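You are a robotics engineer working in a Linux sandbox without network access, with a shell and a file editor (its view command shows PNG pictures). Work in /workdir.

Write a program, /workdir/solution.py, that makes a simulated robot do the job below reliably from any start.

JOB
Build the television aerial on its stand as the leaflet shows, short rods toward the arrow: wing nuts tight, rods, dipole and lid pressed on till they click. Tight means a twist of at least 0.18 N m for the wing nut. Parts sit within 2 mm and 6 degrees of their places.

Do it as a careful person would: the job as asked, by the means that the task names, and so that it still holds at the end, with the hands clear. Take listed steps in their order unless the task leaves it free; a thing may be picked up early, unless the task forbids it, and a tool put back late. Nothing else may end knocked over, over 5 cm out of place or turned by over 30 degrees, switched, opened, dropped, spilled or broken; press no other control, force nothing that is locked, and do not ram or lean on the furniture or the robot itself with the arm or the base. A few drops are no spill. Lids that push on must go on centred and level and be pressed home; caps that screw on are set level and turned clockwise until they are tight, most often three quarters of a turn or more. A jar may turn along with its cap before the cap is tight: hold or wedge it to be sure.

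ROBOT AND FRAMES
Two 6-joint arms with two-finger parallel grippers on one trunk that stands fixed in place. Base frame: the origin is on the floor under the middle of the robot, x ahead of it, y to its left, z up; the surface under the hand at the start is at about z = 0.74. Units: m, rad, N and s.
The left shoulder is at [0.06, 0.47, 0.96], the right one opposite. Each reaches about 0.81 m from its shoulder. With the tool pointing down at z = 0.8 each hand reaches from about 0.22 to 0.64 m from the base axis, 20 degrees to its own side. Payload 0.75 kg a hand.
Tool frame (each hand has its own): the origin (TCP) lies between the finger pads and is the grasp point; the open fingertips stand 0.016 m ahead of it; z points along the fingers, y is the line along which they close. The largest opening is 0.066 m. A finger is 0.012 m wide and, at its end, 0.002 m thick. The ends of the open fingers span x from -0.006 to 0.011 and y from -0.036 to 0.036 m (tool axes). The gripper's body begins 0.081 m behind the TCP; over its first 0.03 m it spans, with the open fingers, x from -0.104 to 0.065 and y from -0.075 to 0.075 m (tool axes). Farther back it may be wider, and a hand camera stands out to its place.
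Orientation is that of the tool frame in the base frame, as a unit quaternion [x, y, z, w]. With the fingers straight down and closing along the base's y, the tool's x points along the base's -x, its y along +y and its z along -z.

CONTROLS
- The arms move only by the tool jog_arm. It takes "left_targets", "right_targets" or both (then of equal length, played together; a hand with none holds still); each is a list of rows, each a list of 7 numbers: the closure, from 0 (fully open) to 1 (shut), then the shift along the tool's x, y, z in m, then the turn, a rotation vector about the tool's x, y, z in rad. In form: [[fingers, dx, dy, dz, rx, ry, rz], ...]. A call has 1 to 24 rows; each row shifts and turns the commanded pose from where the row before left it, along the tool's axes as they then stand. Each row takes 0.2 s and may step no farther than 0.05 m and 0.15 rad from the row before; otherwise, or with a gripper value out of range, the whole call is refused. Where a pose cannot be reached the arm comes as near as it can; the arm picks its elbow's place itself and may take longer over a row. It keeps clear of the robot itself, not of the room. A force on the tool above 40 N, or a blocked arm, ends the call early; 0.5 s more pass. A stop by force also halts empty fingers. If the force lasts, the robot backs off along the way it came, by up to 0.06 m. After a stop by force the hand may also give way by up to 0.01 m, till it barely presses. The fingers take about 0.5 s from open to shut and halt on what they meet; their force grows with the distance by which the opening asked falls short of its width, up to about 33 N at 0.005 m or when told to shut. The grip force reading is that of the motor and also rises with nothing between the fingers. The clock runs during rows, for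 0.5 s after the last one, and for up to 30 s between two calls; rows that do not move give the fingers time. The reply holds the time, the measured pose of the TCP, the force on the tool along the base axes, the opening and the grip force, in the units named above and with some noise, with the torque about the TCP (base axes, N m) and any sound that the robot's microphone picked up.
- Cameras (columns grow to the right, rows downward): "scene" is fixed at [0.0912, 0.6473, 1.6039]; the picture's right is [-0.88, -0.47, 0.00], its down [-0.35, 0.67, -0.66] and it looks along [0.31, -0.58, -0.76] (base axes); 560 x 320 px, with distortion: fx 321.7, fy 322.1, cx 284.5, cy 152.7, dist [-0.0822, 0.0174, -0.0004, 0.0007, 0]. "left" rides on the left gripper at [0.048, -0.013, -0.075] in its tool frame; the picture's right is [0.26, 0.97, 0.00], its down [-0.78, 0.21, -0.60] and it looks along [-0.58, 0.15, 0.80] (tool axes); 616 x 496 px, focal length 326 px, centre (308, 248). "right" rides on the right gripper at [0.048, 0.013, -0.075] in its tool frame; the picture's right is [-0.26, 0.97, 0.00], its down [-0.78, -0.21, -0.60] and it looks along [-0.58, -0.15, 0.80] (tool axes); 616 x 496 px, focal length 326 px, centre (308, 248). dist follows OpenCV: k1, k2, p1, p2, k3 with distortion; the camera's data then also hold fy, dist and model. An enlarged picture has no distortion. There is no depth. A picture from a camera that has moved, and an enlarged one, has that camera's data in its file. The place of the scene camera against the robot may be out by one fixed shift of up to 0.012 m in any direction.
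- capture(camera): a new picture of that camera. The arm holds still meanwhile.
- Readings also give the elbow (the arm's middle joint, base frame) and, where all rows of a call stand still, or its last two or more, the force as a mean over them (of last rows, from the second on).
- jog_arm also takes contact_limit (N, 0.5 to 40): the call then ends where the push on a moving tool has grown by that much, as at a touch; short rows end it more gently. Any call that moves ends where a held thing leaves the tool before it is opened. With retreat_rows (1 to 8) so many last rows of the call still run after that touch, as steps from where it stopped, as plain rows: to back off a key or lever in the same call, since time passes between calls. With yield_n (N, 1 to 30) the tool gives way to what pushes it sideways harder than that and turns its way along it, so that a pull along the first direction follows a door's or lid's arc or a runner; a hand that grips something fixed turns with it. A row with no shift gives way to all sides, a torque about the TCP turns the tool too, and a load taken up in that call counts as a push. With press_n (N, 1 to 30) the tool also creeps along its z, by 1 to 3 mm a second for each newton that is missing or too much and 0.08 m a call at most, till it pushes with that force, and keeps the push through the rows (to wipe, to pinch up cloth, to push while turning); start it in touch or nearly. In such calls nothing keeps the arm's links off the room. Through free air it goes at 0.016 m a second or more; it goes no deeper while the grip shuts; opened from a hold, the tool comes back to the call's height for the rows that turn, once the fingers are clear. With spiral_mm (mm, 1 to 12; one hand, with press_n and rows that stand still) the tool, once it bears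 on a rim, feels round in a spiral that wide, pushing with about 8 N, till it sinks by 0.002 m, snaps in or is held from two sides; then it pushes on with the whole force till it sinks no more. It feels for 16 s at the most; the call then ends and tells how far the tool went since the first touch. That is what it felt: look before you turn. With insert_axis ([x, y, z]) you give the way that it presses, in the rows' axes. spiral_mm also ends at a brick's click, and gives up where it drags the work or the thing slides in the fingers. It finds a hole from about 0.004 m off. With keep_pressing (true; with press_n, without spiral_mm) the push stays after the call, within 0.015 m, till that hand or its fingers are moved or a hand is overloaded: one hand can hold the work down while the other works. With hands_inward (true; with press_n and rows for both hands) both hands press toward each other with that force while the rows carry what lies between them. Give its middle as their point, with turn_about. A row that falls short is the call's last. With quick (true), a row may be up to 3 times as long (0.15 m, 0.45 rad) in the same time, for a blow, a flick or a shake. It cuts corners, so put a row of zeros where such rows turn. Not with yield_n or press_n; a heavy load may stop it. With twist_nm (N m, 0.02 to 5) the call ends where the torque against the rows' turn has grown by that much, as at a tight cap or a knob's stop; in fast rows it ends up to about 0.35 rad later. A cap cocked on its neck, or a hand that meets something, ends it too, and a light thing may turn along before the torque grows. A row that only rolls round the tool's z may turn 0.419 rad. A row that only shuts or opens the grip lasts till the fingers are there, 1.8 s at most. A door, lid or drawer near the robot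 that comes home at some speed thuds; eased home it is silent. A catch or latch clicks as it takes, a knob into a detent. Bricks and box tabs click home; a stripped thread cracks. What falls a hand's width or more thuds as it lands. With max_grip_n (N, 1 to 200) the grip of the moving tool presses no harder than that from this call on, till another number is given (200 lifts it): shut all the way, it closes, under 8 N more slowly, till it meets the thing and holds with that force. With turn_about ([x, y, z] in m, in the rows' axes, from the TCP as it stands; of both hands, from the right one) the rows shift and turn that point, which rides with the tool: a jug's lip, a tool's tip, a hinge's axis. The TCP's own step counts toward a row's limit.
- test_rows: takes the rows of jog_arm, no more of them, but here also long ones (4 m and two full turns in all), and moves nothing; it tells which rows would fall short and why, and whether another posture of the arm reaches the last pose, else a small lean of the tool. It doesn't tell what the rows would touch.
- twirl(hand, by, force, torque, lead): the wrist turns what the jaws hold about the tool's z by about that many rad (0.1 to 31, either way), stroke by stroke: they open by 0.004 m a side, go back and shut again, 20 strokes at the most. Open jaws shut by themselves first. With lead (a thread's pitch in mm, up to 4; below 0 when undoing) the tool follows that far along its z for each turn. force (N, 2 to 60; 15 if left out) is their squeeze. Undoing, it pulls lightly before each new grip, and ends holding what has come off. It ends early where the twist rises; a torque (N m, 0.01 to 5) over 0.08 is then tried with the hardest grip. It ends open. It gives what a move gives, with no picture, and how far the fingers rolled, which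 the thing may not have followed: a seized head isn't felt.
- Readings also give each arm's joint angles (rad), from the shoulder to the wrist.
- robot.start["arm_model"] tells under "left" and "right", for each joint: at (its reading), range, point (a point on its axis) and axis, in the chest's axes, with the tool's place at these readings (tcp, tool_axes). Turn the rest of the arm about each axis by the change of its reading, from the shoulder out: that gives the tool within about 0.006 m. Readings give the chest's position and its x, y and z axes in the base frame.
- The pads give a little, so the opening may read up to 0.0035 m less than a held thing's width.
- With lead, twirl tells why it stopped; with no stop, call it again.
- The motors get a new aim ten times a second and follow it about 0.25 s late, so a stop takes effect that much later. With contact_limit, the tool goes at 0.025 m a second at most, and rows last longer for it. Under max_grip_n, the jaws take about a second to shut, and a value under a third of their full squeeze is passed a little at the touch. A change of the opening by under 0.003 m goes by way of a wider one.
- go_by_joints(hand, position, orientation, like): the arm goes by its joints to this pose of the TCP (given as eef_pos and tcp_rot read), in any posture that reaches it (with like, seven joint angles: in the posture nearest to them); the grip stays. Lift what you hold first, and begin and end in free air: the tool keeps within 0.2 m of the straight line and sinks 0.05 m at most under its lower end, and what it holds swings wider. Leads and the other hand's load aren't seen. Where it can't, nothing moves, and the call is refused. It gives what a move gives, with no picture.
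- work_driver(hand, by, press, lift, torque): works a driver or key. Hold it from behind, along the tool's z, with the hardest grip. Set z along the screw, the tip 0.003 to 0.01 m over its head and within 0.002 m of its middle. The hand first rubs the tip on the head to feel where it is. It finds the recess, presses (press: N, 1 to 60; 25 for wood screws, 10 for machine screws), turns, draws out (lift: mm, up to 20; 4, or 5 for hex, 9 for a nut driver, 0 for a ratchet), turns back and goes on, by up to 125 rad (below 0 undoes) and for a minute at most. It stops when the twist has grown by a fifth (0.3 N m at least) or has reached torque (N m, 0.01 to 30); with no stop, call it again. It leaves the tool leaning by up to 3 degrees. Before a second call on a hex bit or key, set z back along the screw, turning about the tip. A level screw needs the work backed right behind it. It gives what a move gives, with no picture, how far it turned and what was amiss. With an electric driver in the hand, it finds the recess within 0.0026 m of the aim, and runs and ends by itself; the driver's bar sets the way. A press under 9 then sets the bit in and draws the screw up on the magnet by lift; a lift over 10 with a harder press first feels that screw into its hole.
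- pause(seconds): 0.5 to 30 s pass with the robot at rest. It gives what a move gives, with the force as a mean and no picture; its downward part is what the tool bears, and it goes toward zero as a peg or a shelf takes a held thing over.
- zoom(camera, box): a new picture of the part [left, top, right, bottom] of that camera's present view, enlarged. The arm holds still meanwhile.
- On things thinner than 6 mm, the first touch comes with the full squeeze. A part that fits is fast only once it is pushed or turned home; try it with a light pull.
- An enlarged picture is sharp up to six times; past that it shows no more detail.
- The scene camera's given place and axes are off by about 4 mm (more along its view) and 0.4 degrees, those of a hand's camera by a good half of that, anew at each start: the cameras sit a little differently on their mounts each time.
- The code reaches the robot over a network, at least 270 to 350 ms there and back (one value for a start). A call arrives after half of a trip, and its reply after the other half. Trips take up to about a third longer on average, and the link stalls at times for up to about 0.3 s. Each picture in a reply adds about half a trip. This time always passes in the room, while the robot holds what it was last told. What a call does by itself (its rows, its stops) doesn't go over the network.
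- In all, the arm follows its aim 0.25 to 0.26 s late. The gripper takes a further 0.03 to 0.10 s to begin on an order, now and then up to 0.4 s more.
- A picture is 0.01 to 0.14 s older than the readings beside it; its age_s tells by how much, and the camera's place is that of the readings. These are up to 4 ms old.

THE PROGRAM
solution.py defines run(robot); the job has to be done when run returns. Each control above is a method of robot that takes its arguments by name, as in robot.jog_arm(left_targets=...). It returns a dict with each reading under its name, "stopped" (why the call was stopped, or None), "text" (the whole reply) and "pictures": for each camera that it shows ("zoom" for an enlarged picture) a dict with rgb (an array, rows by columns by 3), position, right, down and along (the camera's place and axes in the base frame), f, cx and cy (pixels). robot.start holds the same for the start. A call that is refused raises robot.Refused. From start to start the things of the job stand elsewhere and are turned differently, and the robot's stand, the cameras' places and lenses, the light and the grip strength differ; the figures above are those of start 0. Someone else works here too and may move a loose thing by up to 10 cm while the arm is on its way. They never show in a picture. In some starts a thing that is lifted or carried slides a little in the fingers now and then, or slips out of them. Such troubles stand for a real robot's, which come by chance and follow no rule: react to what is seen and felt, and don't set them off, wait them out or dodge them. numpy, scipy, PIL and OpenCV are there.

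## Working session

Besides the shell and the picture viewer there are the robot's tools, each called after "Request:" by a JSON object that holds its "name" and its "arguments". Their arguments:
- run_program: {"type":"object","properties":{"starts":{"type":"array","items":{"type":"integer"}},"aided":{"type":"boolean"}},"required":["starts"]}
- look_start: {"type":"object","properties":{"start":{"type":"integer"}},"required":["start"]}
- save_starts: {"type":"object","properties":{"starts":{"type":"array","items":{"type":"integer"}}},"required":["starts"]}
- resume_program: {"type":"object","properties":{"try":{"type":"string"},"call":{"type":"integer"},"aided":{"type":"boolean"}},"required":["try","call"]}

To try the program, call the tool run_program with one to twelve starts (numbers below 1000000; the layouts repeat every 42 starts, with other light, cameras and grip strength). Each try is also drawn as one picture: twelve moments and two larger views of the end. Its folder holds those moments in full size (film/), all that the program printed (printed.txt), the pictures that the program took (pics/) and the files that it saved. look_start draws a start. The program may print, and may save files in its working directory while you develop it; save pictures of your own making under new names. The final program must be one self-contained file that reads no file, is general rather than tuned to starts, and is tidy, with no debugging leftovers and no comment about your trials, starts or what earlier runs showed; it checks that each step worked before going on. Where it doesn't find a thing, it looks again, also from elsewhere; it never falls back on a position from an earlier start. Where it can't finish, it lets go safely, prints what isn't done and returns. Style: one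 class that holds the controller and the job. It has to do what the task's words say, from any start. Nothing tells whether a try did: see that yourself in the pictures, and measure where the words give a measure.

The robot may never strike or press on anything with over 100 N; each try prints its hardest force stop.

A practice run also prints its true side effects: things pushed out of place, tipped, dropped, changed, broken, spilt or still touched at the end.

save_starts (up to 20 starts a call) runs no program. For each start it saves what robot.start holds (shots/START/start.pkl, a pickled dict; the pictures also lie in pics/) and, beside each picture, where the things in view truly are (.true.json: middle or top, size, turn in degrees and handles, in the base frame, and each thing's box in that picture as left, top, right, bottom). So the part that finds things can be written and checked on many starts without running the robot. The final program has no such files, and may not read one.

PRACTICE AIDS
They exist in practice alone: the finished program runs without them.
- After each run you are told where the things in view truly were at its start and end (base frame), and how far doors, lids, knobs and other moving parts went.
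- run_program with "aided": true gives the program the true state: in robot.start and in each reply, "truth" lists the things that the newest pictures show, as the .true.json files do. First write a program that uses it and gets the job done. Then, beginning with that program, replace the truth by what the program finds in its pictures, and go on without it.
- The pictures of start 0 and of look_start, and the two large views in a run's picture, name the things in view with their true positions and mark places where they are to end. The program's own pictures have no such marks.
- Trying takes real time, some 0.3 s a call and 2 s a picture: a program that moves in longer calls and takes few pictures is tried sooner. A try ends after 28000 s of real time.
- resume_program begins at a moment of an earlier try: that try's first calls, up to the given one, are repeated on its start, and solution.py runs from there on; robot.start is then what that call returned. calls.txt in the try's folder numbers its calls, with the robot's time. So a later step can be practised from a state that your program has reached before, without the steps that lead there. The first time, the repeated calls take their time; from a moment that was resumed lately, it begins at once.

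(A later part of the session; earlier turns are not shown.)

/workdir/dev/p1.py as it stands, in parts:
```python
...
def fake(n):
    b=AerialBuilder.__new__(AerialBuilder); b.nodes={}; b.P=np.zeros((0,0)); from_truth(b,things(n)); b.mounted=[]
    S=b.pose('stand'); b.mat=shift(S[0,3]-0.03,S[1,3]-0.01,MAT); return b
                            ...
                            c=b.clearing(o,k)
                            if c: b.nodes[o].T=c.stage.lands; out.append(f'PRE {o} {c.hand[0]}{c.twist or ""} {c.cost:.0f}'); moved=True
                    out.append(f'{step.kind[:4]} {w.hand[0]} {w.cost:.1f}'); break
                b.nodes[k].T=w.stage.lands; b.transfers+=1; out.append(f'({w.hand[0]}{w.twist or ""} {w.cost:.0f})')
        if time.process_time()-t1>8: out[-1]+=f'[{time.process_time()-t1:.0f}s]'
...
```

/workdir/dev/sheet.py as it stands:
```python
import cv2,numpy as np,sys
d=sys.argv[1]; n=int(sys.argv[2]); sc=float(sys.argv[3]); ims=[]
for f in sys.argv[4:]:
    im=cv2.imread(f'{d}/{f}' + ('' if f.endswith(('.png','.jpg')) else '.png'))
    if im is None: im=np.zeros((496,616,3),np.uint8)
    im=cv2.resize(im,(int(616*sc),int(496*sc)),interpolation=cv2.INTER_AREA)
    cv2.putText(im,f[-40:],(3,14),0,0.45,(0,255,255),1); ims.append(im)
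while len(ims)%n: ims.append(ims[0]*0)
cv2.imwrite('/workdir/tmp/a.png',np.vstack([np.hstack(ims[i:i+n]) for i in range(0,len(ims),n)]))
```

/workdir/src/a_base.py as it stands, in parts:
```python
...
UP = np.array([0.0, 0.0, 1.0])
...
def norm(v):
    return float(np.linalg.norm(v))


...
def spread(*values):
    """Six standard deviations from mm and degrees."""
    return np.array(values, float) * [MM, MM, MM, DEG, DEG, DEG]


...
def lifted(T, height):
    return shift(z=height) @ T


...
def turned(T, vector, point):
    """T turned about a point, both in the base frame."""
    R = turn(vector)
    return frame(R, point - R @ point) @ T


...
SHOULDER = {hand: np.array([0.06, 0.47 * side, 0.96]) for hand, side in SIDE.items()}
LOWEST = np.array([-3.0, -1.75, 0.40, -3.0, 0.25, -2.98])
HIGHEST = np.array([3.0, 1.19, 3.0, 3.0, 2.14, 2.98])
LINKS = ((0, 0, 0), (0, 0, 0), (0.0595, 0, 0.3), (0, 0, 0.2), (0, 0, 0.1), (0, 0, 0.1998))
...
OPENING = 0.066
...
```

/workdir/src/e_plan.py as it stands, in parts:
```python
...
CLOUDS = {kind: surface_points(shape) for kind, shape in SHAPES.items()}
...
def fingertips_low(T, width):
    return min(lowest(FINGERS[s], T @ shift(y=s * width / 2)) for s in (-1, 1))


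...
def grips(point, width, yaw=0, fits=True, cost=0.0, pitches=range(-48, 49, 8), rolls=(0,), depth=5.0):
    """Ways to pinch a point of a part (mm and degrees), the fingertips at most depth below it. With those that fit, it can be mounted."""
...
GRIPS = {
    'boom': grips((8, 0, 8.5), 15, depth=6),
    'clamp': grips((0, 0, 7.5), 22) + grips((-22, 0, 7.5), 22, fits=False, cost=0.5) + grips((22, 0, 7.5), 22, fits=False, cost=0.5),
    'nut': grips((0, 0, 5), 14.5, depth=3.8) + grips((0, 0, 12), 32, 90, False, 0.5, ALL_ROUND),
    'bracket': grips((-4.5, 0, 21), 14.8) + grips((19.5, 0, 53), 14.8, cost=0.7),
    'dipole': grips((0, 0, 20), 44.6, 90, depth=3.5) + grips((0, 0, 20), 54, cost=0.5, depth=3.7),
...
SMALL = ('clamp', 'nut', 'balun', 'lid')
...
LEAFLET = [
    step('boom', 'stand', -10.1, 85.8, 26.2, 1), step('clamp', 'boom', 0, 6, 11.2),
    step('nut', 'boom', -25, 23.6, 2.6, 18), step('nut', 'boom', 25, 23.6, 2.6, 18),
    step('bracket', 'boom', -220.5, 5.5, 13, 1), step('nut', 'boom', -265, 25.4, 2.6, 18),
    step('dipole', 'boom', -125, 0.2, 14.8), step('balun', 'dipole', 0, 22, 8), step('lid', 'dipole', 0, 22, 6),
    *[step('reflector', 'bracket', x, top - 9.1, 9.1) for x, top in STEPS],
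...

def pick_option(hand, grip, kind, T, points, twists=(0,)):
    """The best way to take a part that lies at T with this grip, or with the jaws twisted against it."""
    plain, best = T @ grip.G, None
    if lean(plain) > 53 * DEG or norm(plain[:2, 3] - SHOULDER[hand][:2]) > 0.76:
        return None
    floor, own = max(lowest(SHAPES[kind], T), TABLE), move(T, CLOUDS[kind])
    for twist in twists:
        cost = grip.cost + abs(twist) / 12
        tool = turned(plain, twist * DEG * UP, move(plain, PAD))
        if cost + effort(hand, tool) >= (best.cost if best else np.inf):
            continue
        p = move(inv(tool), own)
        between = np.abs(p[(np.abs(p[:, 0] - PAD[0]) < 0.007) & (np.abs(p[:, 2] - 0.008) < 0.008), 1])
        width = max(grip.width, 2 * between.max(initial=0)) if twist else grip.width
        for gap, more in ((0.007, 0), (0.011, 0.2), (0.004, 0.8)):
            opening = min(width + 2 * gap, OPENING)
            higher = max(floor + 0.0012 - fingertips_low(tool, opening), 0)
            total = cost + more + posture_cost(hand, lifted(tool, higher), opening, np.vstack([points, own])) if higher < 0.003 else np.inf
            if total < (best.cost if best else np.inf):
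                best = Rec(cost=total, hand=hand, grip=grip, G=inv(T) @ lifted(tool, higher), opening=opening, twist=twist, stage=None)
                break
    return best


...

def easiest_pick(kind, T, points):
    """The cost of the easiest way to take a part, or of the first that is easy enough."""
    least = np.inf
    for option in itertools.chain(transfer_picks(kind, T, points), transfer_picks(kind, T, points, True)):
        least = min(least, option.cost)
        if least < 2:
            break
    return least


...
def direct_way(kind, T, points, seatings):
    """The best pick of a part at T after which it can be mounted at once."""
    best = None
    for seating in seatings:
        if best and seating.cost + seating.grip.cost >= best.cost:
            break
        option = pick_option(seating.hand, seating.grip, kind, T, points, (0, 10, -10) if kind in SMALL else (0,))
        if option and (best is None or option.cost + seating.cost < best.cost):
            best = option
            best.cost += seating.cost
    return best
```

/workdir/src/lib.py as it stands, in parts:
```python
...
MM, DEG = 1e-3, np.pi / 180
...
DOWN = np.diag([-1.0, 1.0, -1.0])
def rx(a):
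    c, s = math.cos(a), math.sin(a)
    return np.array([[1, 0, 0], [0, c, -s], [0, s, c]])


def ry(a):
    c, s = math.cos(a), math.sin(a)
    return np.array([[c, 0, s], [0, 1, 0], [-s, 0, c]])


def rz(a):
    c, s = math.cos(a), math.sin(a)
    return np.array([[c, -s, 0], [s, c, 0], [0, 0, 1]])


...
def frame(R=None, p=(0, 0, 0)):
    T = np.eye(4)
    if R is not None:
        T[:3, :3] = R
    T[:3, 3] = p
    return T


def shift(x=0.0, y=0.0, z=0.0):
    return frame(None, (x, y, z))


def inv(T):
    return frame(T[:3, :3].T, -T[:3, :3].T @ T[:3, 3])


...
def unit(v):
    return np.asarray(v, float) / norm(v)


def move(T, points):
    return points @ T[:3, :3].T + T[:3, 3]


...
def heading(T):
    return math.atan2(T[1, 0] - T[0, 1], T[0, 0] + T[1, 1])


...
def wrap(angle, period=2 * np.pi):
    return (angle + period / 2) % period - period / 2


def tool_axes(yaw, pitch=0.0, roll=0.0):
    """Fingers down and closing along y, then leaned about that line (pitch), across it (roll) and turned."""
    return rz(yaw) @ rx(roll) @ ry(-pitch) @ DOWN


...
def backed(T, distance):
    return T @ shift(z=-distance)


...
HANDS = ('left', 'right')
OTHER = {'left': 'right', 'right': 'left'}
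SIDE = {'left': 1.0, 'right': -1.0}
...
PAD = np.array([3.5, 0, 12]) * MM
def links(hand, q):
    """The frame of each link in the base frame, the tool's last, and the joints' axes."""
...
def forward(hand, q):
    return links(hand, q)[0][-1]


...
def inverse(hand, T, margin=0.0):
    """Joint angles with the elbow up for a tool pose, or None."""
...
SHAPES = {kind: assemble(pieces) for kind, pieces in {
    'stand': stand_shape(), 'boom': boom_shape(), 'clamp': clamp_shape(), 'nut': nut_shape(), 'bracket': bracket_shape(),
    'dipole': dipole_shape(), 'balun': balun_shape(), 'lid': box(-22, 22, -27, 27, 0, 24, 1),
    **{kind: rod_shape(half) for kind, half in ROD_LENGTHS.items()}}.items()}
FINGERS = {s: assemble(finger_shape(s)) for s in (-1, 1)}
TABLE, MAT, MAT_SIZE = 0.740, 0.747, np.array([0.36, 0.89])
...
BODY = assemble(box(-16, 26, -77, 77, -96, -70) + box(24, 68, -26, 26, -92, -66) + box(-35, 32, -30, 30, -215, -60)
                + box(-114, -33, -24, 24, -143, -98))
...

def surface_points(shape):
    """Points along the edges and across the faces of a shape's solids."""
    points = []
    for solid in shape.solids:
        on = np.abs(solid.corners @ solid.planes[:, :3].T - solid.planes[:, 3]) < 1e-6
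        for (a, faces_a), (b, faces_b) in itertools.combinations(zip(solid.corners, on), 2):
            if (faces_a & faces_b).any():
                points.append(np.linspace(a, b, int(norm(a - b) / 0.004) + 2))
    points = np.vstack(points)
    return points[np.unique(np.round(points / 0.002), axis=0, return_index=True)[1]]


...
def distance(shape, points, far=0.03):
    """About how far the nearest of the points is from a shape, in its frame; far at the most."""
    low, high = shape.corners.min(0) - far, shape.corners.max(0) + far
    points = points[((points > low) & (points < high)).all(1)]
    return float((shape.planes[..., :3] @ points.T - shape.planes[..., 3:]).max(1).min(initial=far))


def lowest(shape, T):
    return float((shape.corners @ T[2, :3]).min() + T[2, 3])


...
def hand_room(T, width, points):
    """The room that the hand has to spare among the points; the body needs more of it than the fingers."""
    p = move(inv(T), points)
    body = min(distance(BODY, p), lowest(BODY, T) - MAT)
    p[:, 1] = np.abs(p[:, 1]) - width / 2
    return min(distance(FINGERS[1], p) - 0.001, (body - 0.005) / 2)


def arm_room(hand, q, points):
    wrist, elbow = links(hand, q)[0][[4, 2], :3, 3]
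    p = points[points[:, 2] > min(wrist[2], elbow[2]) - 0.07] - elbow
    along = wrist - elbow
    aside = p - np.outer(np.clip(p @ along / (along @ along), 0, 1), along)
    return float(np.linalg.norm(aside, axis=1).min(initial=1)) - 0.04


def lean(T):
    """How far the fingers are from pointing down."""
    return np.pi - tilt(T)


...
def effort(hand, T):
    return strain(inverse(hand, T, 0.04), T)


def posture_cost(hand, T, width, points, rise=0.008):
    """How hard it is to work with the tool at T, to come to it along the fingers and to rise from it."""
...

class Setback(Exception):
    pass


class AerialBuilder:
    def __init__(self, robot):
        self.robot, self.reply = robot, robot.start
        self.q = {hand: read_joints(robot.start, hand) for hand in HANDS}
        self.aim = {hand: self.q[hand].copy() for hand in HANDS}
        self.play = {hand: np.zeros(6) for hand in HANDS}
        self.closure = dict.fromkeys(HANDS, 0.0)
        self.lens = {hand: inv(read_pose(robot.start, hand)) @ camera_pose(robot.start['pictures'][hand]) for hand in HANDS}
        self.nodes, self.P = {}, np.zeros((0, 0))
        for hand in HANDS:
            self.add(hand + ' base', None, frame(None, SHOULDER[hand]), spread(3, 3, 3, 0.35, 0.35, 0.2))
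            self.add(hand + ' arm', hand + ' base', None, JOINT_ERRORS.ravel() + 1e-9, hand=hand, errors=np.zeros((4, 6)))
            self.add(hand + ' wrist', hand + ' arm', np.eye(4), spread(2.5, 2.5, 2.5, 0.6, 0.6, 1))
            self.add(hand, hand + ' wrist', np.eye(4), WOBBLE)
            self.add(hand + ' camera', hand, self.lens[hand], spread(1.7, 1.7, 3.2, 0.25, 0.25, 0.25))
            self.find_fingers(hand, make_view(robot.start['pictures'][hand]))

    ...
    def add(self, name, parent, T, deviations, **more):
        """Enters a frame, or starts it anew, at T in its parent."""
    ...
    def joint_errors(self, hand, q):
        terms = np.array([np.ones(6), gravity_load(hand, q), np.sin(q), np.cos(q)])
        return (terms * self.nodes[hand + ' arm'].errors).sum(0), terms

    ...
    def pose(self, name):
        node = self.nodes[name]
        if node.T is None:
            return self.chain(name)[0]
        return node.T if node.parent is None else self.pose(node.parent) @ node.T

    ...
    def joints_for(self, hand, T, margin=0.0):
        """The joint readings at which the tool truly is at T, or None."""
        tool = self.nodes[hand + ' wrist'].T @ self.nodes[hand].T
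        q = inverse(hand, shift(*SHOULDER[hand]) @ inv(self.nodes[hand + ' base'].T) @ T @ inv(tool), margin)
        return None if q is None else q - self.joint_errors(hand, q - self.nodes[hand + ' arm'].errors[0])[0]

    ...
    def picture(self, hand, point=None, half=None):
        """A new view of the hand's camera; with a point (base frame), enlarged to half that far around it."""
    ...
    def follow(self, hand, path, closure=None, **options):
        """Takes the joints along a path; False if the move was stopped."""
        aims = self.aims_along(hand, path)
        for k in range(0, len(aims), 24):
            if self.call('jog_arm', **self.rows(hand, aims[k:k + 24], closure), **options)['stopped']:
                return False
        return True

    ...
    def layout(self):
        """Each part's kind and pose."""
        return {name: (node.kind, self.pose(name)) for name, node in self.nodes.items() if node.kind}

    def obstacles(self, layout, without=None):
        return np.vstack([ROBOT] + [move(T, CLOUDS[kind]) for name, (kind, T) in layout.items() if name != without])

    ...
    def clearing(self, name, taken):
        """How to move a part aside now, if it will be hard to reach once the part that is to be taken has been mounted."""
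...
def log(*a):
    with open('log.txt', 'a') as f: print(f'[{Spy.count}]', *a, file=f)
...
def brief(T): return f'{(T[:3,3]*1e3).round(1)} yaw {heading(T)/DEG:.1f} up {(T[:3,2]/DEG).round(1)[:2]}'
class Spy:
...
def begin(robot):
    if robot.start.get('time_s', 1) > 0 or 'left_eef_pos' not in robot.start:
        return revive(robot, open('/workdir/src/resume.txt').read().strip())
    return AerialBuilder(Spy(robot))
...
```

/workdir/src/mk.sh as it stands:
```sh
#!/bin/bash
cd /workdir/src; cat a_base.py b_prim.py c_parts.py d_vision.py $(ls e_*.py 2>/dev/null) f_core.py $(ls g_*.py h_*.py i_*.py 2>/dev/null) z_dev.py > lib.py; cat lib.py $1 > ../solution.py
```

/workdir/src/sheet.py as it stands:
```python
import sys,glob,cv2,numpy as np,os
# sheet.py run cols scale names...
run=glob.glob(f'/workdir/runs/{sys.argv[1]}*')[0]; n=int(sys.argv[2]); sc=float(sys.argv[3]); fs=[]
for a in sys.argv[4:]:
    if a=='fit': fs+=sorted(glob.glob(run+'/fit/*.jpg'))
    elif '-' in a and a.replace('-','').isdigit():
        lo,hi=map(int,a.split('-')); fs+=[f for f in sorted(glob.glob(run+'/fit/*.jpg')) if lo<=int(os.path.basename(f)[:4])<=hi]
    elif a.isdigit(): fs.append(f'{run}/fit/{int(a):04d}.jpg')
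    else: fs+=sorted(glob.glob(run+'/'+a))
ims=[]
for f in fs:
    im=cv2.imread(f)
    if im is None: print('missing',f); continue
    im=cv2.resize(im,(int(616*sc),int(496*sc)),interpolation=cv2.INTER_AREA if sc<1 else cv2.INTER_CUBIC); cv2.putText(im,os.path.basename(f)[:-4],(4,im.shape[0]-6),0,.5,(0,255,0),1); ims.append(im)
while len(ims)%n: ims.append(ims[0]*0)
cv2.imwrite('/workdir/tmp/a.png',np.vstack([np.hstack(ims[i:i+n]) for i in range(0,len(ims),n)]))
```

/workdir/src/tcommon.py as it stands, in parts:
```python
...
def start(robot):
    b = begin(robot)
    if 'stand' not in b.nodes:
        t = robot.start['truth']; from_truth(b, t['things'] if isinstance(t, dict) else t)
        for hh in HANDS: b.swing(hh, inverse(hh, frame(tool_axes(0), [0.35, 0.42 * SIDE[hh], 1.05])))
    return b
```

```bash
cd /workdir; cat > dev/p2.py <<'E'
exec(open('/workdir/dev/p1.py').read().split("for n in map")[0])
for n,k,pts in [(0,'clamp',[(-30,0,8),(0,0,8),(30,0,8)]),(8,'balun',[(0,0,16)]),(14,'balun',[(0,0,16)]),(1,'nut 2',[(0,0,12)])]:
    b=fake(n); L=b.layout(); kind,T=L[k]; P=b.obstacles(L,k); P=P[np.abs(P-T[:3,3]).max(1)<0.25]
    print(n,k,brief(T),'stand',b.pose('stand')[:2,3].round(3)); res=[]
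    for h in HANDS:
      for p in pts:
        for yaw in range(-180,180,10):
          for pitch in range(-48,49,6):
            for roll in range(-48,49,8):
                R=tool_axes(yaw*DEG,pitch*DEG,roll*DEG); U=frame(R,move(T,np.array(p)*MM)-R@PAD)
                if lean(U)>52*DEG: continue
                e=effort(h,U)
                if e<np.inf:
                    c=posture_cost(h,U,0.04,P)
                    if c<np.inf: res.append((round(c+abs(roll)/10,1),h,p[0],'twist',round(wrap(yaw*DEG-heading(T),np.pi)/DEG),'yaw',yaw,pitch,roll,round(hand_room(U,0.04,P)*1e3,1)))
    print(len(res)); [print('  ',r) for r in sorted(res)[:6]]
E
python dev/p2.py
```

```text
0 clamp [596. -14. 747.] yaw 66.0 up [0. 0.] stand [ 0.51 -0.03]
34
   (np.float64(4.3), 'right', -30, 'twist', 14, 'yaw', 80, 42, -8, 1.0)
   (np.float64(5.2), 'right', -30, 'twist', 44, 'yaw', 110, 30, -24, 2.9)
   (np.float64(5.6), 'right', -30, 'twist', -76, 'yaw', 170, -6, -32, 3.9)
   (np.float64(5.6), 'right', -30, 'twist', -46, 'yaw', 20, 24, 32, 2.8)
   (np.float64(5.9), 'right', -30, 'twist', -66, 'yaw', -180, -12, -32, 2.3)
   (np.float64(6.0), 'left', 30, 'twist', 34, 'yaw', 100, -36, -24, 2.0)
8 balun [592.  25. 747.] yaw -115.0 up [0. 0.] stand [0.51 0.07]
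0
14 balun [596. -48. 747.] yaw 79.0 up [0. 0.] stand [ 0.51 -0.04]
85
   (np.float64(4.1), 'right', 0, 'twist', 11, 'yaw', 90, 36, -16, 4.7)
   (np.float64(4.2), 'right', 0, 'twist', 11, 'yaw', -90, -42, 16, 3.7)
   (np.float64(4.2), 'right', 0, 'twist', 11, 'yaw', 90, 42, -16, 6.2)
   (np.float64(4.4), 'right', 0, 'twist', 11, 'yaw', -90, -36, 16, 3.5)
   (np.float64(4.4), 'right', 0, 'twist', 11, 'yaw', -90, -36, 24, 2.7)
   (np.float64(4.6), 'right', 0, 'twist', 1, 'yaw', 80, 42, -16, 2.9)
1 nut 2 [592.   43.  746.5] yaw -69.0 up [0. 0.] stand [0.51 0.01]
37
   (np.float64(5.0), 'left', 0, 'twist', -21, 'yaw', -90, 42, 16, 3.1)
   (np.float64(5.2), 'left', 0, 'twist', -21, 'yaw', 90, -42, -16, 1.4)
   (np.float64(5.5), 'left', 0, 'twist', -21, 'yaw', -90, 48, 16, 1.7)
   (np.float64(5.6), 'left', 0, 'twist', -31, 'yaw', -100, 42, 24, 2.6)
   (np.float64(5.7), 'left', 0, 'twist', -21, 'yaw', 90, -36, -16, 2.3)
   (np.float64(5.9), 'left', 0, 'twist', -31, 'yaw', -100, 36, 24, 1.3)
```

```bash
cd /workdir; cat > dev/p2.py <<'E'
exec(open('/workdir/dev/p1.py').read().split("for n in map")[0])
for n,k,pts in [(8,'balun',[(0,0,18)])]:
    b=fake(n); L=b.layout(); kind,T=L[k]; P=b.obstacles(L,k); P=P[np.abs(P-T[:3,3]).max(1)<0.25]
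    print(n,k,brief(T),'stand',b.pose('stand')[:2,3].round(3), [(k,v[1][:2,3].round(3)) for k,v in L.items() if k in('lid','clamp')]); res=[]
    for h in HANDS:
      for p in pts:
        for yaw in range(-180,180,6):
          for pitch in range(-57,58,3):
            for roll in range(-56,57,8):
                R=tool_axes(yaw*DEG,pitch*DEG,roll*DEG); U=frame(R,move(T,np.array(p)*MM)-R@PAD)
                if lean(U)>58*DEG: continue
                q=inverse(h,U)
                if q is not None and q[2]>0.5:
                    body=min(min(distance(BODY,move(inv(V),P)),lowest(BODY,V)-MAT) for V in (U,backed(U,0.02),backed(U,0.045)))
                    res.append((round(body*1e3,1),h,'twist',round(wrap(yaw*DEG-heading(T),np.pi)/DEG),'yaw',yaw,pitch,roll,round(lean(U)/DEG),q.round(2), round(distance(BODY,move(inv(U),P))*1e3,1)))
    print(len(res)); [print('  ',r) for r in sorted(res,key=lambda r:-r[0])[:12]]
E
python dev/p2.py; grep -n "falls short\|0.56" -r dev/*.py | head
```

```text
8 balun [592.  25. 747.] yaw -115.0 up [0. 0.] stand [0.51 0.07] [('clamp', array([0.63, 0.15])), ('lid', array([ 0.5 , -0.17]))]
4320
   (18.8, 'right', 'twist', 31, 'yaw', 96, 36, -32, 47, array([ 0.68,  1.19,  0.74,  0.57,  0.5 , -1.59]), 18.8)
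   (18.4, 'right', 'twist', 49, 'yaw', 114, 21, -40, 44, array([ 0.7 ,  1.18,  0.73,  0.38,  0.5 , -1.68]), 18.4)
   (17.6, 'right', 'twist', 49, 'yaw', 114, 18, -40, 43, array([ 0.72,  1.18,  0.72,  0.24,  0.5 , -1.55]), 17.6)
   (16.4, 'right', 'twist', 43, 'yaw', 108, 21, -40, 44, array([ 0.73,  1.17,  0.76,  0.2 ,  0.45, -1.44]), 16.4)
   (16.4, 'right', 'twist', 43, 'yaw', 108, 24, -40, 46, array([ 0.71,  1.17,  0.78,  0.36,  0.44, -1.59]), 16.4)
   (16.4, 'right', 'twist', 43, 'yaw', 108, 27, -40, 47, array([ 0.69,  1.17,  0.79,  0.52,  0.44, -1.75]), 16.4)
   (16.4, 'right', 'twist', 49, 'yaw', 114, 24, -40, 46, array([ 0.68,  1.19,  0.73,  0.51,  0.51, -1.81]), 16.4)
   (15.3, 'right', 'twist', 1, 'yaw', 66, 42, -16, 44, array([ 0.73,  1.17,  0.75,  0.21,  0.46, -0.68]), 15.3)
   (14.8, 'right', 'twist', 37, 'yaw', 102, 27, -40, 47, array([ 0.72,  1.15,  0.82,  0.32,  0.37, -1.49]), 14.8)
   (14.5, 'right', 'twist', 25, 'yaw', 90, 30, -32, 43, array([ 0.73,  1.19,  0.71,  0.13,  0.51, -1.08]), 14.5)
   (14.4, 'right', 'twist', 37, 'yaw', 102, 24, -40, 46, array([ 0.74,  1.15,  0.8 ,  0.14,  0.4 , -1.31]), 14.4)
   (14.3, 'right', 'twist', 37, 'yaw', 102, 30, -40, 48, array([ 0.7 ,  1.15,  0.84,  0.52,  0.37, -1.68]), 14.8)
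```

```bash
cd /workdir; python - <<'E'
import pickle
s=pickle.load(open('shots/0/start.pkl','rb'))
print(s.keys()); m=s['arm_model']['right']
print(m if not isinstance(m,dict) else {k:v for k,v in m.items() if k!='joints'})
for j in m['joints']: print(j)
E
```

```text
dict_keys(['stopped', 'text', 'time_s', 'left_eef_pos', 'left_tcp_rot', 'left_force', 'left_ft_torque', 'left_gripper_width', 'left_gripper_force', 'left_joint angles', 'left_elbow', 'right_eef_pos', 'right_tcp_rot', 'right_force', 'right_ft_torque', 'right_gripper_width', 'right_gripper_force', 'right_joint angles', 'right_elbow', 'chest position', 'chest axes', 'pictures', 'arm_model'])
{'at': [0.28815, 0.05533, 0.0, 1.46224, 0.00035, 1.63572, 0.28676], 'range': [[-3.05433, 3.05433], [-1.81514, 1.22173], [0.0, 0.0], [0.03491, 3.10669], [-3.05433, 3.05433], [-1.8326, 2.19911], [-3.05433, 3.05433]], 'point': [[0.06, -0.47, -0.0481], [0.06, -0.47, 0.0], [0.06, -0.47, 0.0], [0.1329, -0.4484, 0.2963], [0.3244, -0.3916, 0.3069], [0.4201, -0.3632, 0.3123], [0.4189, -0.3635, 0.2075]], 'axis': [[0.0, 0.0, 1.0], [-0.2842, 0.9588, 0.0], [0.0, 0.0, 0.0], [-0.2842, 0.9588, 0.0], [0.9574, 0.2838, 0.0533], [-0.2842, 0.9588, 0.0004], [-0.0112, -0.0029, -0.9999]], 'slides': [False, False, False, False, False, False, False], 'tcp': [0.418, -0.3638, 0.1125], 'tool_axes': [[-0.9999, -0.0006, 0.0104], [-0.0006, 1.0, -0.0029], [-0.0104, -0.0029, -0.9999]]}Traceback (most recent call last):
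  File "<stdin>", line 5, in <module>
KeyError: 'joints'
```

```bash
cd /workdir; python - <<'E'
s=open('src/a_base.py').read()
s=s.replace("HIGHEST = np.array([3.0, 1.19,","HIGHEST = np.array([3.0, 1.22,")
open('src/a_base.py','w').write(s)
s=open('src/e_plan.py').read()
a=s.index("def pick_option("); b=s.index("def easiest_pick(")
s=s[:a]+'''def pick_option(hand, grip, kind, T, points, skews=((0, 0),)):
    """The best way to take a part that lies at T with this grip, the jaws twisted and tipped by one of the skews (degrees)."""
    plain, best = T @ grip.G, None
    if lean(plain) > 53 * DEG or norm(plain[:2, 3] - SHOULDER[hand][:2]) > 0.76:
        return None
    floor, own, pad = max(lowest(SHAPES[kind], T), TABLE), move(T, CLOUDS[kind]), move(plain, PAD)
    for twist, tip in skews:
        cost = grip.cost + abs(twist) / 12 + abs(tip) / 8
        tool = turned(turned(plain, tip * DEG * np.cross(plain[:3, 1], UP), pad), twist * DEG * UP, pad) if twist or tip else plain
        if cost + effort(hand, tool) >= (best.cost if best else np.inf):
            continue
        p = move(inv(tool), own)
        between = np.abs(p[(np.abs(p[:, 0] - PAD[0]) < 0.007) & (np.abs(p[:, 2] - 0.008) < 0.008), 1])
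        width = max(grip.width, 2 * between.max(initial=0)) if twist or tip else grip.width
        for gap, more in ((0.007, 0), (0.011, 0.2), (0.004, 0.8)):
            opening = min(width + 2 * gap, OPENING)
            higher = max(floor + 0.0012 - fingertips_low(tool, opening), 0)
            if higher < (0.005 if tip else 0.003):
                total = cost + more + posture_cost(hand, lifted(tool, higher), opening, np.vstack([points, own]))
                if total < (best.cost if best else np.inf):
                    best = Rec(cost=total, hand=hand, grip=grip, G=inv(T) @ lifted(tool, higher), opening=opening, skew=(twist, tip), stage=None)
                    break
    return best


def transfer_picks(kind, T, points, skewed=False):
    """All the ways to take a part that lies at T; the skewed ones meet a small part at a slant."""
    skews = list(itertools.product((0, 12, -12, 24, -24, 36, -36, 48, -48), (0, 16, -16)))[1:] if skewed else [(0, 0)]
    if kind in SMALL or not skewed:
        for grip in sorted(GRIPS[kind], key=lambda grip: lean(T @ grip.G)):
            yield from filter(None, (pick_option(hand, grip, kind, T, points, skews) for hand in HANDS))


'''+s[b:]
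s=s.replace("(0, 10, -10) if kind in SMALL else (0,))","[(0, 0), (10, 0), (-10, 0)][:3 if kind in SMALL else 1])")
s=s.replace("grips((-22, 0, 7.5), 22, fits=False, cost=0.5) + grips((22, 0, 7.5), 22, fits=False, cost=0.5)","grips((-29, 0, 7.5), 22, fits=False, cost=0.7) + grips((29, 0, 7.5), 22, fits=False, cost=0.7)")
open('src/e_plan.py','w').write(s)
s=open('dev/p1.py').read()
s=s.replace('c.twist or ""','c.skew if any(c.skew) else ""').replace('w.twist or ""','w.skew if any(w.skew) else ""')
open('dev/p1.py','w').write(s)
E
./src/mk.sh t9.py
cat > dev/p2.py <<'E'
exec(open('/workdir/dev/p1.py').read().split("for n in map")[0])
b=fake(7); k='reflector 2'
for step in LEAFLET[:12]:
    L=b.layout(); print(step.kind, easiest_pick('reflector',L[k][1],b.obstacles(L,k)))
    n=[n for n,v in b.nodes.items() if v.kind==step.kind and n not in b.mounted and n!=k]
    n=n[0] if n else f'x{len(b.mounted)}'
    c=b.clearing(k,n); print('   ',c and c.cost)
    b.add(n,None,b.pose(step.on)@step.seats[0],spread(1,1,1,1,1,1),kind=step.kind); b.mounted.append(n)
E
export OMP_NUM_THREADS=1 OPENBLAS_NUM_THREADS=1; python dev/p2.py & python dev/p1.py 0 1 8 14; wait
```

```text
0 34s PRE nut 1 l 9 boom r 2.8 clamp NONE nut l 1.8 nut r 3.2 brac l 0.1 (l(0, 16) 6) nut l 0.0 (r 9) dipo l 5.3 (r 5) balu l 1.4 (r 9) lid l 3.8 refl l 2.5 refl l 2.5 refl l 2.9 red r 6.0 red r 1.1 yell r 0.1
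boom 1.762232758274986
    None
clamp 5.303172782702461
    None
nut 5.303172782702461
    None
nut 5.303172782702461
    None
bracket 5.303172782702461
    None
nut 6.0296642927921
    None
dipole 6.0296642927921
    10.660315723826487
balun 7.654083940783695
    None
lid 7.654083940783695
    None
reflector 7.654083940783695
    12.698519414752354
reflector inf
    None
reflector inf
    None
1 54s PRE clamp l 7 PRE balun r(24, 0) 13 PRE nut 1 l 5 PRE nut 2 l(-24, 16) 13 PRE nut 3 l 7 PRE lid r 8 boom l 4.1[41s] clam l 2.5 nut l 1.2 nut l 2.2 brac l 0.1 nut l 0.2 dipo l 7.4 balu l 1.1 (r 5) lid l 1.1 refl l 2.5 refl l 2.0 refl l 3.3 (r 4) red l 0.6 red r 1.7 yell r 0.5
8 22s PRE balun r(0, 16) 16 boom l 1.4[8s] (l(12, 16) 11) clam l 1.1 nut l 0.5 nut l 6.0 brac l 0.1 dipo l 5.2 balu l 0.0 (r 8) lid l 0.5 refl l 2.5 refl l 2.5 refl l 3.3 (r 3) red l 0.1 red r 3.6 yell r 1.8 yell r 0.5
14 46s PRE clamp l 7 PRE balun r 15 PRE nut 1 l 5 PRE nut 3 l 7 PRE lid r 8 boom r 2.7[32s] clam r 2.5 nut l 2.1 nut l 4.4 brac l 0.1 nut l 0.7 (r 9) dipo l 5.3 (r 5) balu l 1.6 (r 9) lid l 5.0 refl l 2.5 refl l 2.2 refl l 2.8 red r 5.1 red r 1.1 yell r 0.1
```

```bash
cd /workdir; sed -i 's/(0, 16, -16)))\[1:\]/(0, 8, -8, 16, -16, 24, -24)))[1:]/' src/e_plan.py; ./src/mk.sh t9.py
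export OMP_NUM_THREADS=1 OPENBLAS_NUM_THREADS=1; python dev/p1.py 0 & python dev/p1.py 7; wait; rm -f tmp/a.png; python - <<'E'
import cv2,numpy as np
ims=[cv2.imread(f'/workdir/shots/{n}/pics/000_scene.png') for n in (0,3,6,7,12,13,14,16,19)]
ims=[cv2.resize(i,(560,320)) for i in ims]
cv2.imwrite('/workdir/tmp/a.png',np.vstack([np.hstack(ims[i:i+3]) for i in (0,3,6)]))
E
```

```text
7 36s boom l 1.0[14s] clam l 0.9 nut l 0.3 nut l 0.8 brac l 0.1 nut l 0.1 PRE reflector 2 l 11 dipo l 5.3 (r 4) balu l 0.4 (r 6) lid l 1.3 refl l 2.5 refl l 2.0 refl l 3.1 (r 3) red l 0.1 red r 4.0 yell r 2.2
0 47s PRE clamp r(24, -8) 15 PRE nut 1 l 9 boom r 2.8[14s] clam r 2.5 nut l 1.8 nut r 3.2 brac l 0.1[9s] (l(-12, 8) 6) nut l 0.0[11s] (r 9) dipo l 5.3 (r 5) balu l 1.4 (r 9) lid l 3.8 refl l 2.5 refl l 2.5 refl l 2.9 red r 6.0 red r 1.1 yell r 0.1
```

View /workdir/tmp/a.png

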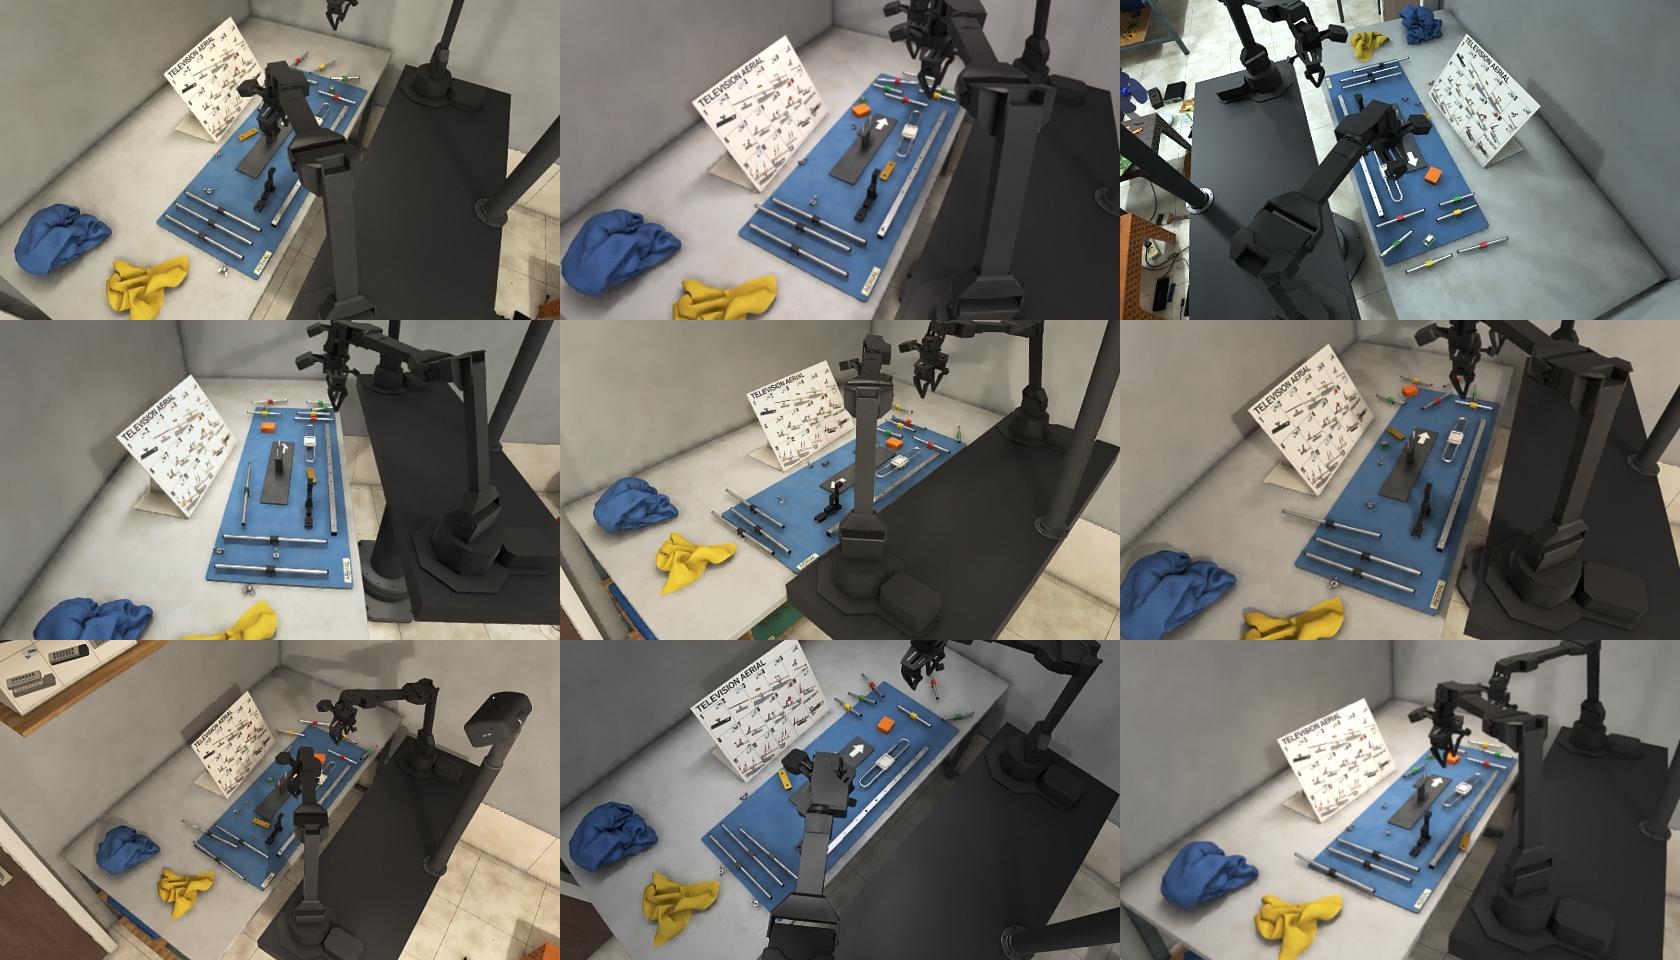

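```bash
cd /workdir; cat > src/h_move.py <<'E'

    # ---- travelling
    def tool_at(self, hand, q):
        """Where the tool truly is when the joints read q."""
        arm = shift(*-SHOULDER[hand]) @ forward(hand, q + self.joint_errors(hand, q)[0])
        return self.nodes[hand + ' base'].T @ arm @ self.nodes[hand + ' wrist'].T @ self.nodes[hand].T

    def load(self, hand):
        return next((name for name, node in self.nodes.items() if node.kind and node.parent == hand), None)

    def surroundings(self, hand):
        """Points on all that a travelling hand has to keep clear of."""
        other = links(OTHER[hand], self.q[OTHER[hand]])[0][[2, 4, 5], :3, 3]
        arm = (np.linspace(other[:-1], other[1:], 12).reshape(-1, 1, 3) + 0.07 * np.vstack([np.eye(3), -np.eye(3)])).reshape(-1, 3)
        return np.vstack([self.obstacles(self.layout(), self.load(hand)), move(self.mat, EASEL), arm])

    def clearance(self, hand, q, points):
        """The room around the hand, its load and the forearm at the joint readings q; 0.03 at the most."""
        T, load, width = self.tool_at(hand, q), self.load(hand), max(self.width(hand), OPENING * (1 - self.closure[hand]))
        bodies = [(BODY, T)] + [(FINGERS[s], T @ shift(y=s * width / 2)) for s in (-1, 1)]
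        if load:
            bodies.append((SHAPES[self.nodes[load].kind], T @ self.nodes[load].T))
        rooms = [arm_room(hand, q, points), 0.03]
        for shape, U in bodies:
            corners = move(U, shape.corners)
            near = points[((points > corners.min(0) - 0.03) & (points < corners.max(0) + 0.03)).all(1)]
            rooms += [distance(shape, move(inv(U), near)), corners[:, 2].min() - TABLE]
        return min(rooms)

    def above(self, hand, T, height):
        """Joint readings for the pose T raised to a height, and drawn in toward the shoulder as far as need be."""
        inward = unit(np.append(SHOULDER[hand][:2] - T[:2, 3], 0))
        for k in range(9):
            q = self.joints_for(hand, shift(*(0.02 * k * inward + max(height - T[2, 3], 0) * UP)) @ T, 0.02)
            if q is not None and q[2] > 0.6:
                return q
        return None

    def routes(self, hand, end):
        """Ways through the joints' space to the readings end, the shortest first."""
        S, E = self.pose(hand), self.tool_at(hand, end)
        yield [end]
        for height in (0.85, 0.9, 0.95, 1.0, 1.06):
            for out, back in ((0, 0), (0.05, 0), (0, 0.05), (0.05, 0.05)):
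                first, last = backed(S, out), backed(E, back)
                stops = [self.joints_for(hand, first), self.above(hand, first, height), self.above(hand, last, height), self.joints_for(hand, last)]
                yield [q for q in stops if q is not None] + [end]
            near = [self.above(hand, frame(T[:3, :3], SHOULDER[hand] + (T[:3, 3] - SHOULDER[hand]) * [0.8, 0.8, 1]), height) for T in (S, E)]
            yield [q for q in (self.above(hand, S, height), *near, self.above(hand, E, height)) if q is not None] + [end]

    def travel(self, hand, end, width=None):
        """Takes the hand through free air to the joint readings end, by a route with room to spare."""
        if end is None:
            raise RuntimeError('the place is out of reach')
        if width is not None:
            self.closure[hand] = 1 - width / OPENING
        points, load, best = self.surroundings(hand), self.load(hand), None
        span = np.abs(SHAPES[self.nodes[load].kind].corners).max() if load else 0
        ends = [self.clearance(hand, q, points) for q in (self.q[hand], end)]
        for stops in self.routes(hand, end):
            path, gone, last = [], [0.0], self.q[hand]
            for stop in stops:
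                turns = np.abs(stop - last)
                sweep = turns @ [0.5, 0.55, 0.4, 0.1, 0.2, 0.03] + span * (turns[0] + turns[3:].sum())
                count = int(np.ceil(max(sweep / 0.045, turns[3:].sum() / 0.22 + turns[:3].sum() / 0.15) - 0.05))
                path += [last + (stop - last) * (k + 1) / count for k in range(count)]
                gone += [gone[-1] + sweep * (k + 1) / count for k in range(count)]
                last = stop if count else last
            spare = 0.0
            for q, s in zip(path, gone[1:]):
                need = min(0.025, ends[0] - 0.002 + 0.12 * s, ends[1] - 0.002 + 0.12 * (gone[-1] - s))
                spare = min(spare, self.clearance(hand, q, points) - need)
                if best and spare <= best.spare:
                    break
            else:
                best = Rec(spare=spare, path=path or [end])
            if best.spare == 0:
                break
        log('travel', hand, len(best.path), 'spare', round(best.spare * 1e3), (np.array(ends) * 1e3).round())  # dev
        if best.spare < -0.018:
            raise RuntimeError('no free way for the hand')
        if not self.follow(hand, best.path, quick=True):
            raise RuntimeError('the hand was stopped on its way')

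    def park(self, hand):
        q = PARKED * [-SIDE[hand] ** 2, 1, 1, 1, 1, 1]
        if norm(self.q[hand] - q) > 0.2:
            self.travel(hand, q)

    def lookout(self, hand, point, reach, avoid=()):
        """Joint readings and their cost for a view of a point from about that far above, unlike the views to avoid."""
        options, points = [], self.surroundings(hand)
        for slant, bearing, spin in itertools.product((0, 0.25, 0.5, 0.75), np.arange(8) * np.pi / 4, np.arange(12) * np.pi / 6):
            R = rz(bearing) @ ry(slant) @ rz(spin) @ DOWN
            if slant or not bearing:
                q = inverse(hand, frame(R @ rx(-0.15), point - reach * R[:, 2]) @ inv(self.lens[hand]), 0.1)
                if q is not None and q[2] > 0.7:
                    alike = sum(max(0, 1 - norm(R[:, 2] - d) / 0.5) for d in avoid)
                    options.append((4 * slant ** 2 + 0.15 * norm(q - self.q[hand]) + 0.15 * abs(q[3]) + 3 * alike, q, R[:, 2]))
        for cost, q, direction in sorted(options, key=lambda o: o[0])[:30]:
            if self.clearance(hand, q, points) > 0.025:
                return Rec(cost=cost, hand=hand, q=q, direction=direction)
        return None
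E
sed -i 's/q = PARKED \* \[-SIDE\[hand\] \*\* 2, 1, 1, 1, 1, 1\]/q = PARKED/' src/h_move.py
python - <<'E'
s=open('/workdir/src/e_plan.py').read()
s=s.replace('''

def surface_points''','''EASEL = np.array([(0.2 + 0.35 * z, y, z) for y in np.arange(-0.25, 0.25, 0.012) for z in np.arange(0, 0.24, 0.015)])
PARKED = np.array([-0.1, -0.15, 1.55, 0, 1.65, 0])


def surface_points''',1)
open('/workdir/src/e_plan.py','w').write(s)
s=open('/workdir/src/f_core.py').read()
s=s.replace('''class Setback(Exception):
    pass


''','').replace("Setback","RuntimeError")
s=s.replace("        self.nodes, self.P = {}, np.zeros((0, 0))\n","        self.nodes, self.P = {}, np.zeros((0, 0))\n        self.mat, self.mounted, self.transfers = shift(0.48, 0, MAT), [], 0\n")
open('/workdir/src/f_core.py','w').write(s)
E
cat > src/t10.py <<'E'
def run(robot):
    b = begin(robot); shots = []
    for h in HANDS: b.closure[h] = 0.0; b.park(h)
    for h in HANDS:
        for k, (x, y) in enumerate([(0.38, 0.55), (0.6, 0.52), (0.58, 0.3), (0.56, 0.08), (0.36, 0.08), (0.37, 0.31)]):
            o = b.lookout(h, np.array([x, y * SIDE[h], MAT]), 0.31)
            log(h, x, y, o and (round(o.cost, 2), o.q, o.direction))
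            b.travel(h, o.q, OPENING if k == 5 else 0.004)
            v = b.picture(h); t = Spy.truth
            shots.append(dict(rgb=v.rgb, f=v.f, c=v.c, hand=h, q=b.q[h].copy(), width=b.width(h), truth=t['things'] if isinstance(t, dict) else t))
        b.park(h)
    pickle.dump(dict(shots=shots, start=robot.start), open('survey.pkl', 'wb'))
E
./src/mk.sh t10.py; python - <<'E'
exec(open('/workdir/src/lib.py').read())
print(brief(forward('left',PARKED)),brief(forward('right',PARKED)))
E
```

```text
[ 386.3  502.7 1117.6] yaw 5.7 up [5.2 0.5] [ 386.3 -502.7 1117.6] yaw -5.7 up [ 5.2 -0.5]
```

Request:
{"name": "run_program", "arguments": {"starts": [2], "aided": true}}

```text
start 2: the program ran to its end; ended at 77 s after 31 calls; force stops 0; side effects: none; picture: runs/025_start2/film.png
truly, at the start (base frame, m): aerial stand middle [0.46, 0.115, 0.803], turned -90.0 degrees; aerial boom middle [0.285, 0.113, 0.761], turned -90.0 degrees; boom clamp middle [0.337, 0.207, 0.753], turned -95.0 degrees; reflector bracket middle [0.355, 0.33, 0.793], turned -90.0 degrees; balun board middle [0.585, 0.104, 0.757], turned -14.0 degrees; wing nut middle [0.542, 0.171, 0.756], turned -105.0 degrees; wing nut middle [0.588, 0.338, 0.756], turned 28.0 degrees; wing nut middle [0.416, 0.372, 0.756], turned 33.0 degrees; folded dipole middle [0.355, -0.03, 0.761], turned 0.0 degrees; dipole lid middle [0.578, -0.057, 0.759], turned -175.0 degrees; reflector rod middle [0.406, 0.58, 0.751], turned -90.0 degrees; reflector rod middle [0.466, 0.525, 0.758], turned 96.0 degrees; reflector rod middle [0.445, 0.441, 0.758], turned -90.0 degrees; long director rod middle [0.34, -0.211, 0.758], turned -90.0 degrees; long director rod middle [0.614, -0.214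, 0.751], turned -3.0 degrees; medium director rod middle [0.36, -0.251, 0.758], turned -94.0 degrees
truly, at the end (base frame, m): aerial stand middle [0.46, 0.115, 0.803], turned -90.0 degrees; aerial boom middle [0.285, 0.113, 0.761], turned -90.0 degrees; boom clamp middle [0.337, 0.207, 0.753], turned -95.0 degrees; reflector bracket middle [0.355, 0.33, 0.793], turned -90.0 degrees; balun board middle [0.585, 0.104, 0.757], turned -14.0 degrees; wing nut middle [0.542, 0.171, 0.756], turned -105.0 degrees; wing nut middle [0.588, 0.338, 0.756], turned 28.0 degrees; wing nut middle [0.416, 0.372, 0.756], turned 33.0 degrees; folded dipole middle [0.355, -0.03, 0.761], turned 0.0 degrees; dipole lid middle [0.578, -0.057, 0.759], turned -175.0 degrees; reflector rod middle [0.406, 0.58, 0.751], turned -90.0 degrees; reflector rod middle [0.466, 0.525, 0.758], turned 96.0 degrees; reflector rod middle [0.445, 0.441, 0.758], turned -90.0 degrees; long director rod middle [0.34, -0.211, 0.758], turned -90.0 degrees; long director rod middle [0.614, -0.214, 0.751], turned -3.0 degrees; medium director rod middle [0.36, -0.251, 0.758], turned -94.0 degrees
```

```bash
cd /workdir; cat runs/025_start2/log.txt | cut -c1-170; rm -f tmp/a.png; python src/sheet.py 025 4 0.7 'pics/*_left.png' 'pics/*_right.png'; ls runs/025_start2/pics | tr '\n' ' '
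```

```text
[0] travel left 13 spare 0 [30. 30.]
[1] travel right 24 spare 0 [30. 30.]
[3] left 0.38 0.55 (np.float64(0.09), array([-0.31,  0.28,  1.58,  0.1 ,  1.75, -0.05]), array([ 0.,  0., -1.]))
[3] travel left 9 spare 0 [30. 30.]
[5] left 0.6 0.52 (np.float64(0.33), array([-0.27,  0.57,  1.13,  0.49,  1.34,  1.47]), array([ 0.,  0., -1.]))
[5] travel left 16 spare 0 [30. 30.]
[7] left 0.58 0.3 (np.float64(0.14), array([0.13, 0.64, 1.01, 0.49, 1.44, 1.39]), array([ 0.,  0., -1.]))
[7] travel left 7 spare 0 [30. 30.]
[9] left 0.56 0.08 (np.float64(0.21), array([0.59, 0.72, 0.86, 0.23, 1.13, 2.37]), array([ 0.,  0., -1.]))
[9] travel left 12 spare 0 [30. 30.]
[11] left 0.36 0.08 (np.float64(0.2), array([0.88, 0.17, 1.74, 0.12, 0.75, 2.65]), array([ 0.,  0., -1.]))
[11] travel left 21 spare 0 [30. 30.]
[13] left 0.37 0.31 (np.float64(0.13), array([ 0.46, -0.28,  2.27,  0.05,  0.67,  2.78]), array([ 0.,  0., -1.]))
[13] travel left 16 spare 0 [30. 30.]
[15] travel left 27 spare 0 [30. 30.]
[17] right 0.38 0.55 (np.float64(0.09), array([-0.31,  0.29,  1.57,  0.1 ,  1.76, -0.05]), array([ 0.,  0., -1.]))
[17] travel right 9 spare 0 [30. 30.]
[19] right 0.6 0.52 (np.float64(0.33), array([-0.28,  0.57,  1.13,  0.49,  1.35,  1.47]), array([ 0.,  0., -1.]))
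[19] travel right 16 spare 0 [30. 30.]
[21] right 0.58 0.3 (np.float64(0.14), array([0.13, 0.64, 1.01, 0.49, 1.45, 1.39]), array([ 0.,  0., -1.]))
[21] travel right 7 spare 0 [30. 30.]
[23] right 0.56 0.08 (np.float64(0.21), array([0.59, 0.71, 0.88, 0.23, 1.12, 2.37]), array([ 0.,  0., -1.]))
[23] travel right 12 spare 0 [30. 30.]
[25] right 0.36 0.08 (np.float64(0.2), array([0.88, 0.17, 1.75, 0.12, 0.74, 2.65]), array([ 0.,  0., -1.]))
[25] travel right 20 spare 0 [30. 30.]
[27] right 0.37 0.31 (np.float64(0.13), array([ 0.45, -0.29,  2.27,  0.05,  0.67,  2.78]), array([ 0.,  0., -1.]))
[27] travel right 16 spare 0 [30. 30.]
[29] travel right 27 spare 0 [30. 30.]
000_left.json 000_left.png 000_right.json 000_right.png 000_scene.json 000_scene.png 006_left.json 006_left.png 009_left.json 009_left.png 011_left.json 011_left.png 014_left.json 014_left.png 017_left.json 017_left.png 019_left.json 019_left.png 024_right.json 024_right.png 027_right.json 027_right.png 029_right.json 029_right.png 032_right.json 032_right.png 035_right.json 035_right.png 037_right.json 037_right.png 
```

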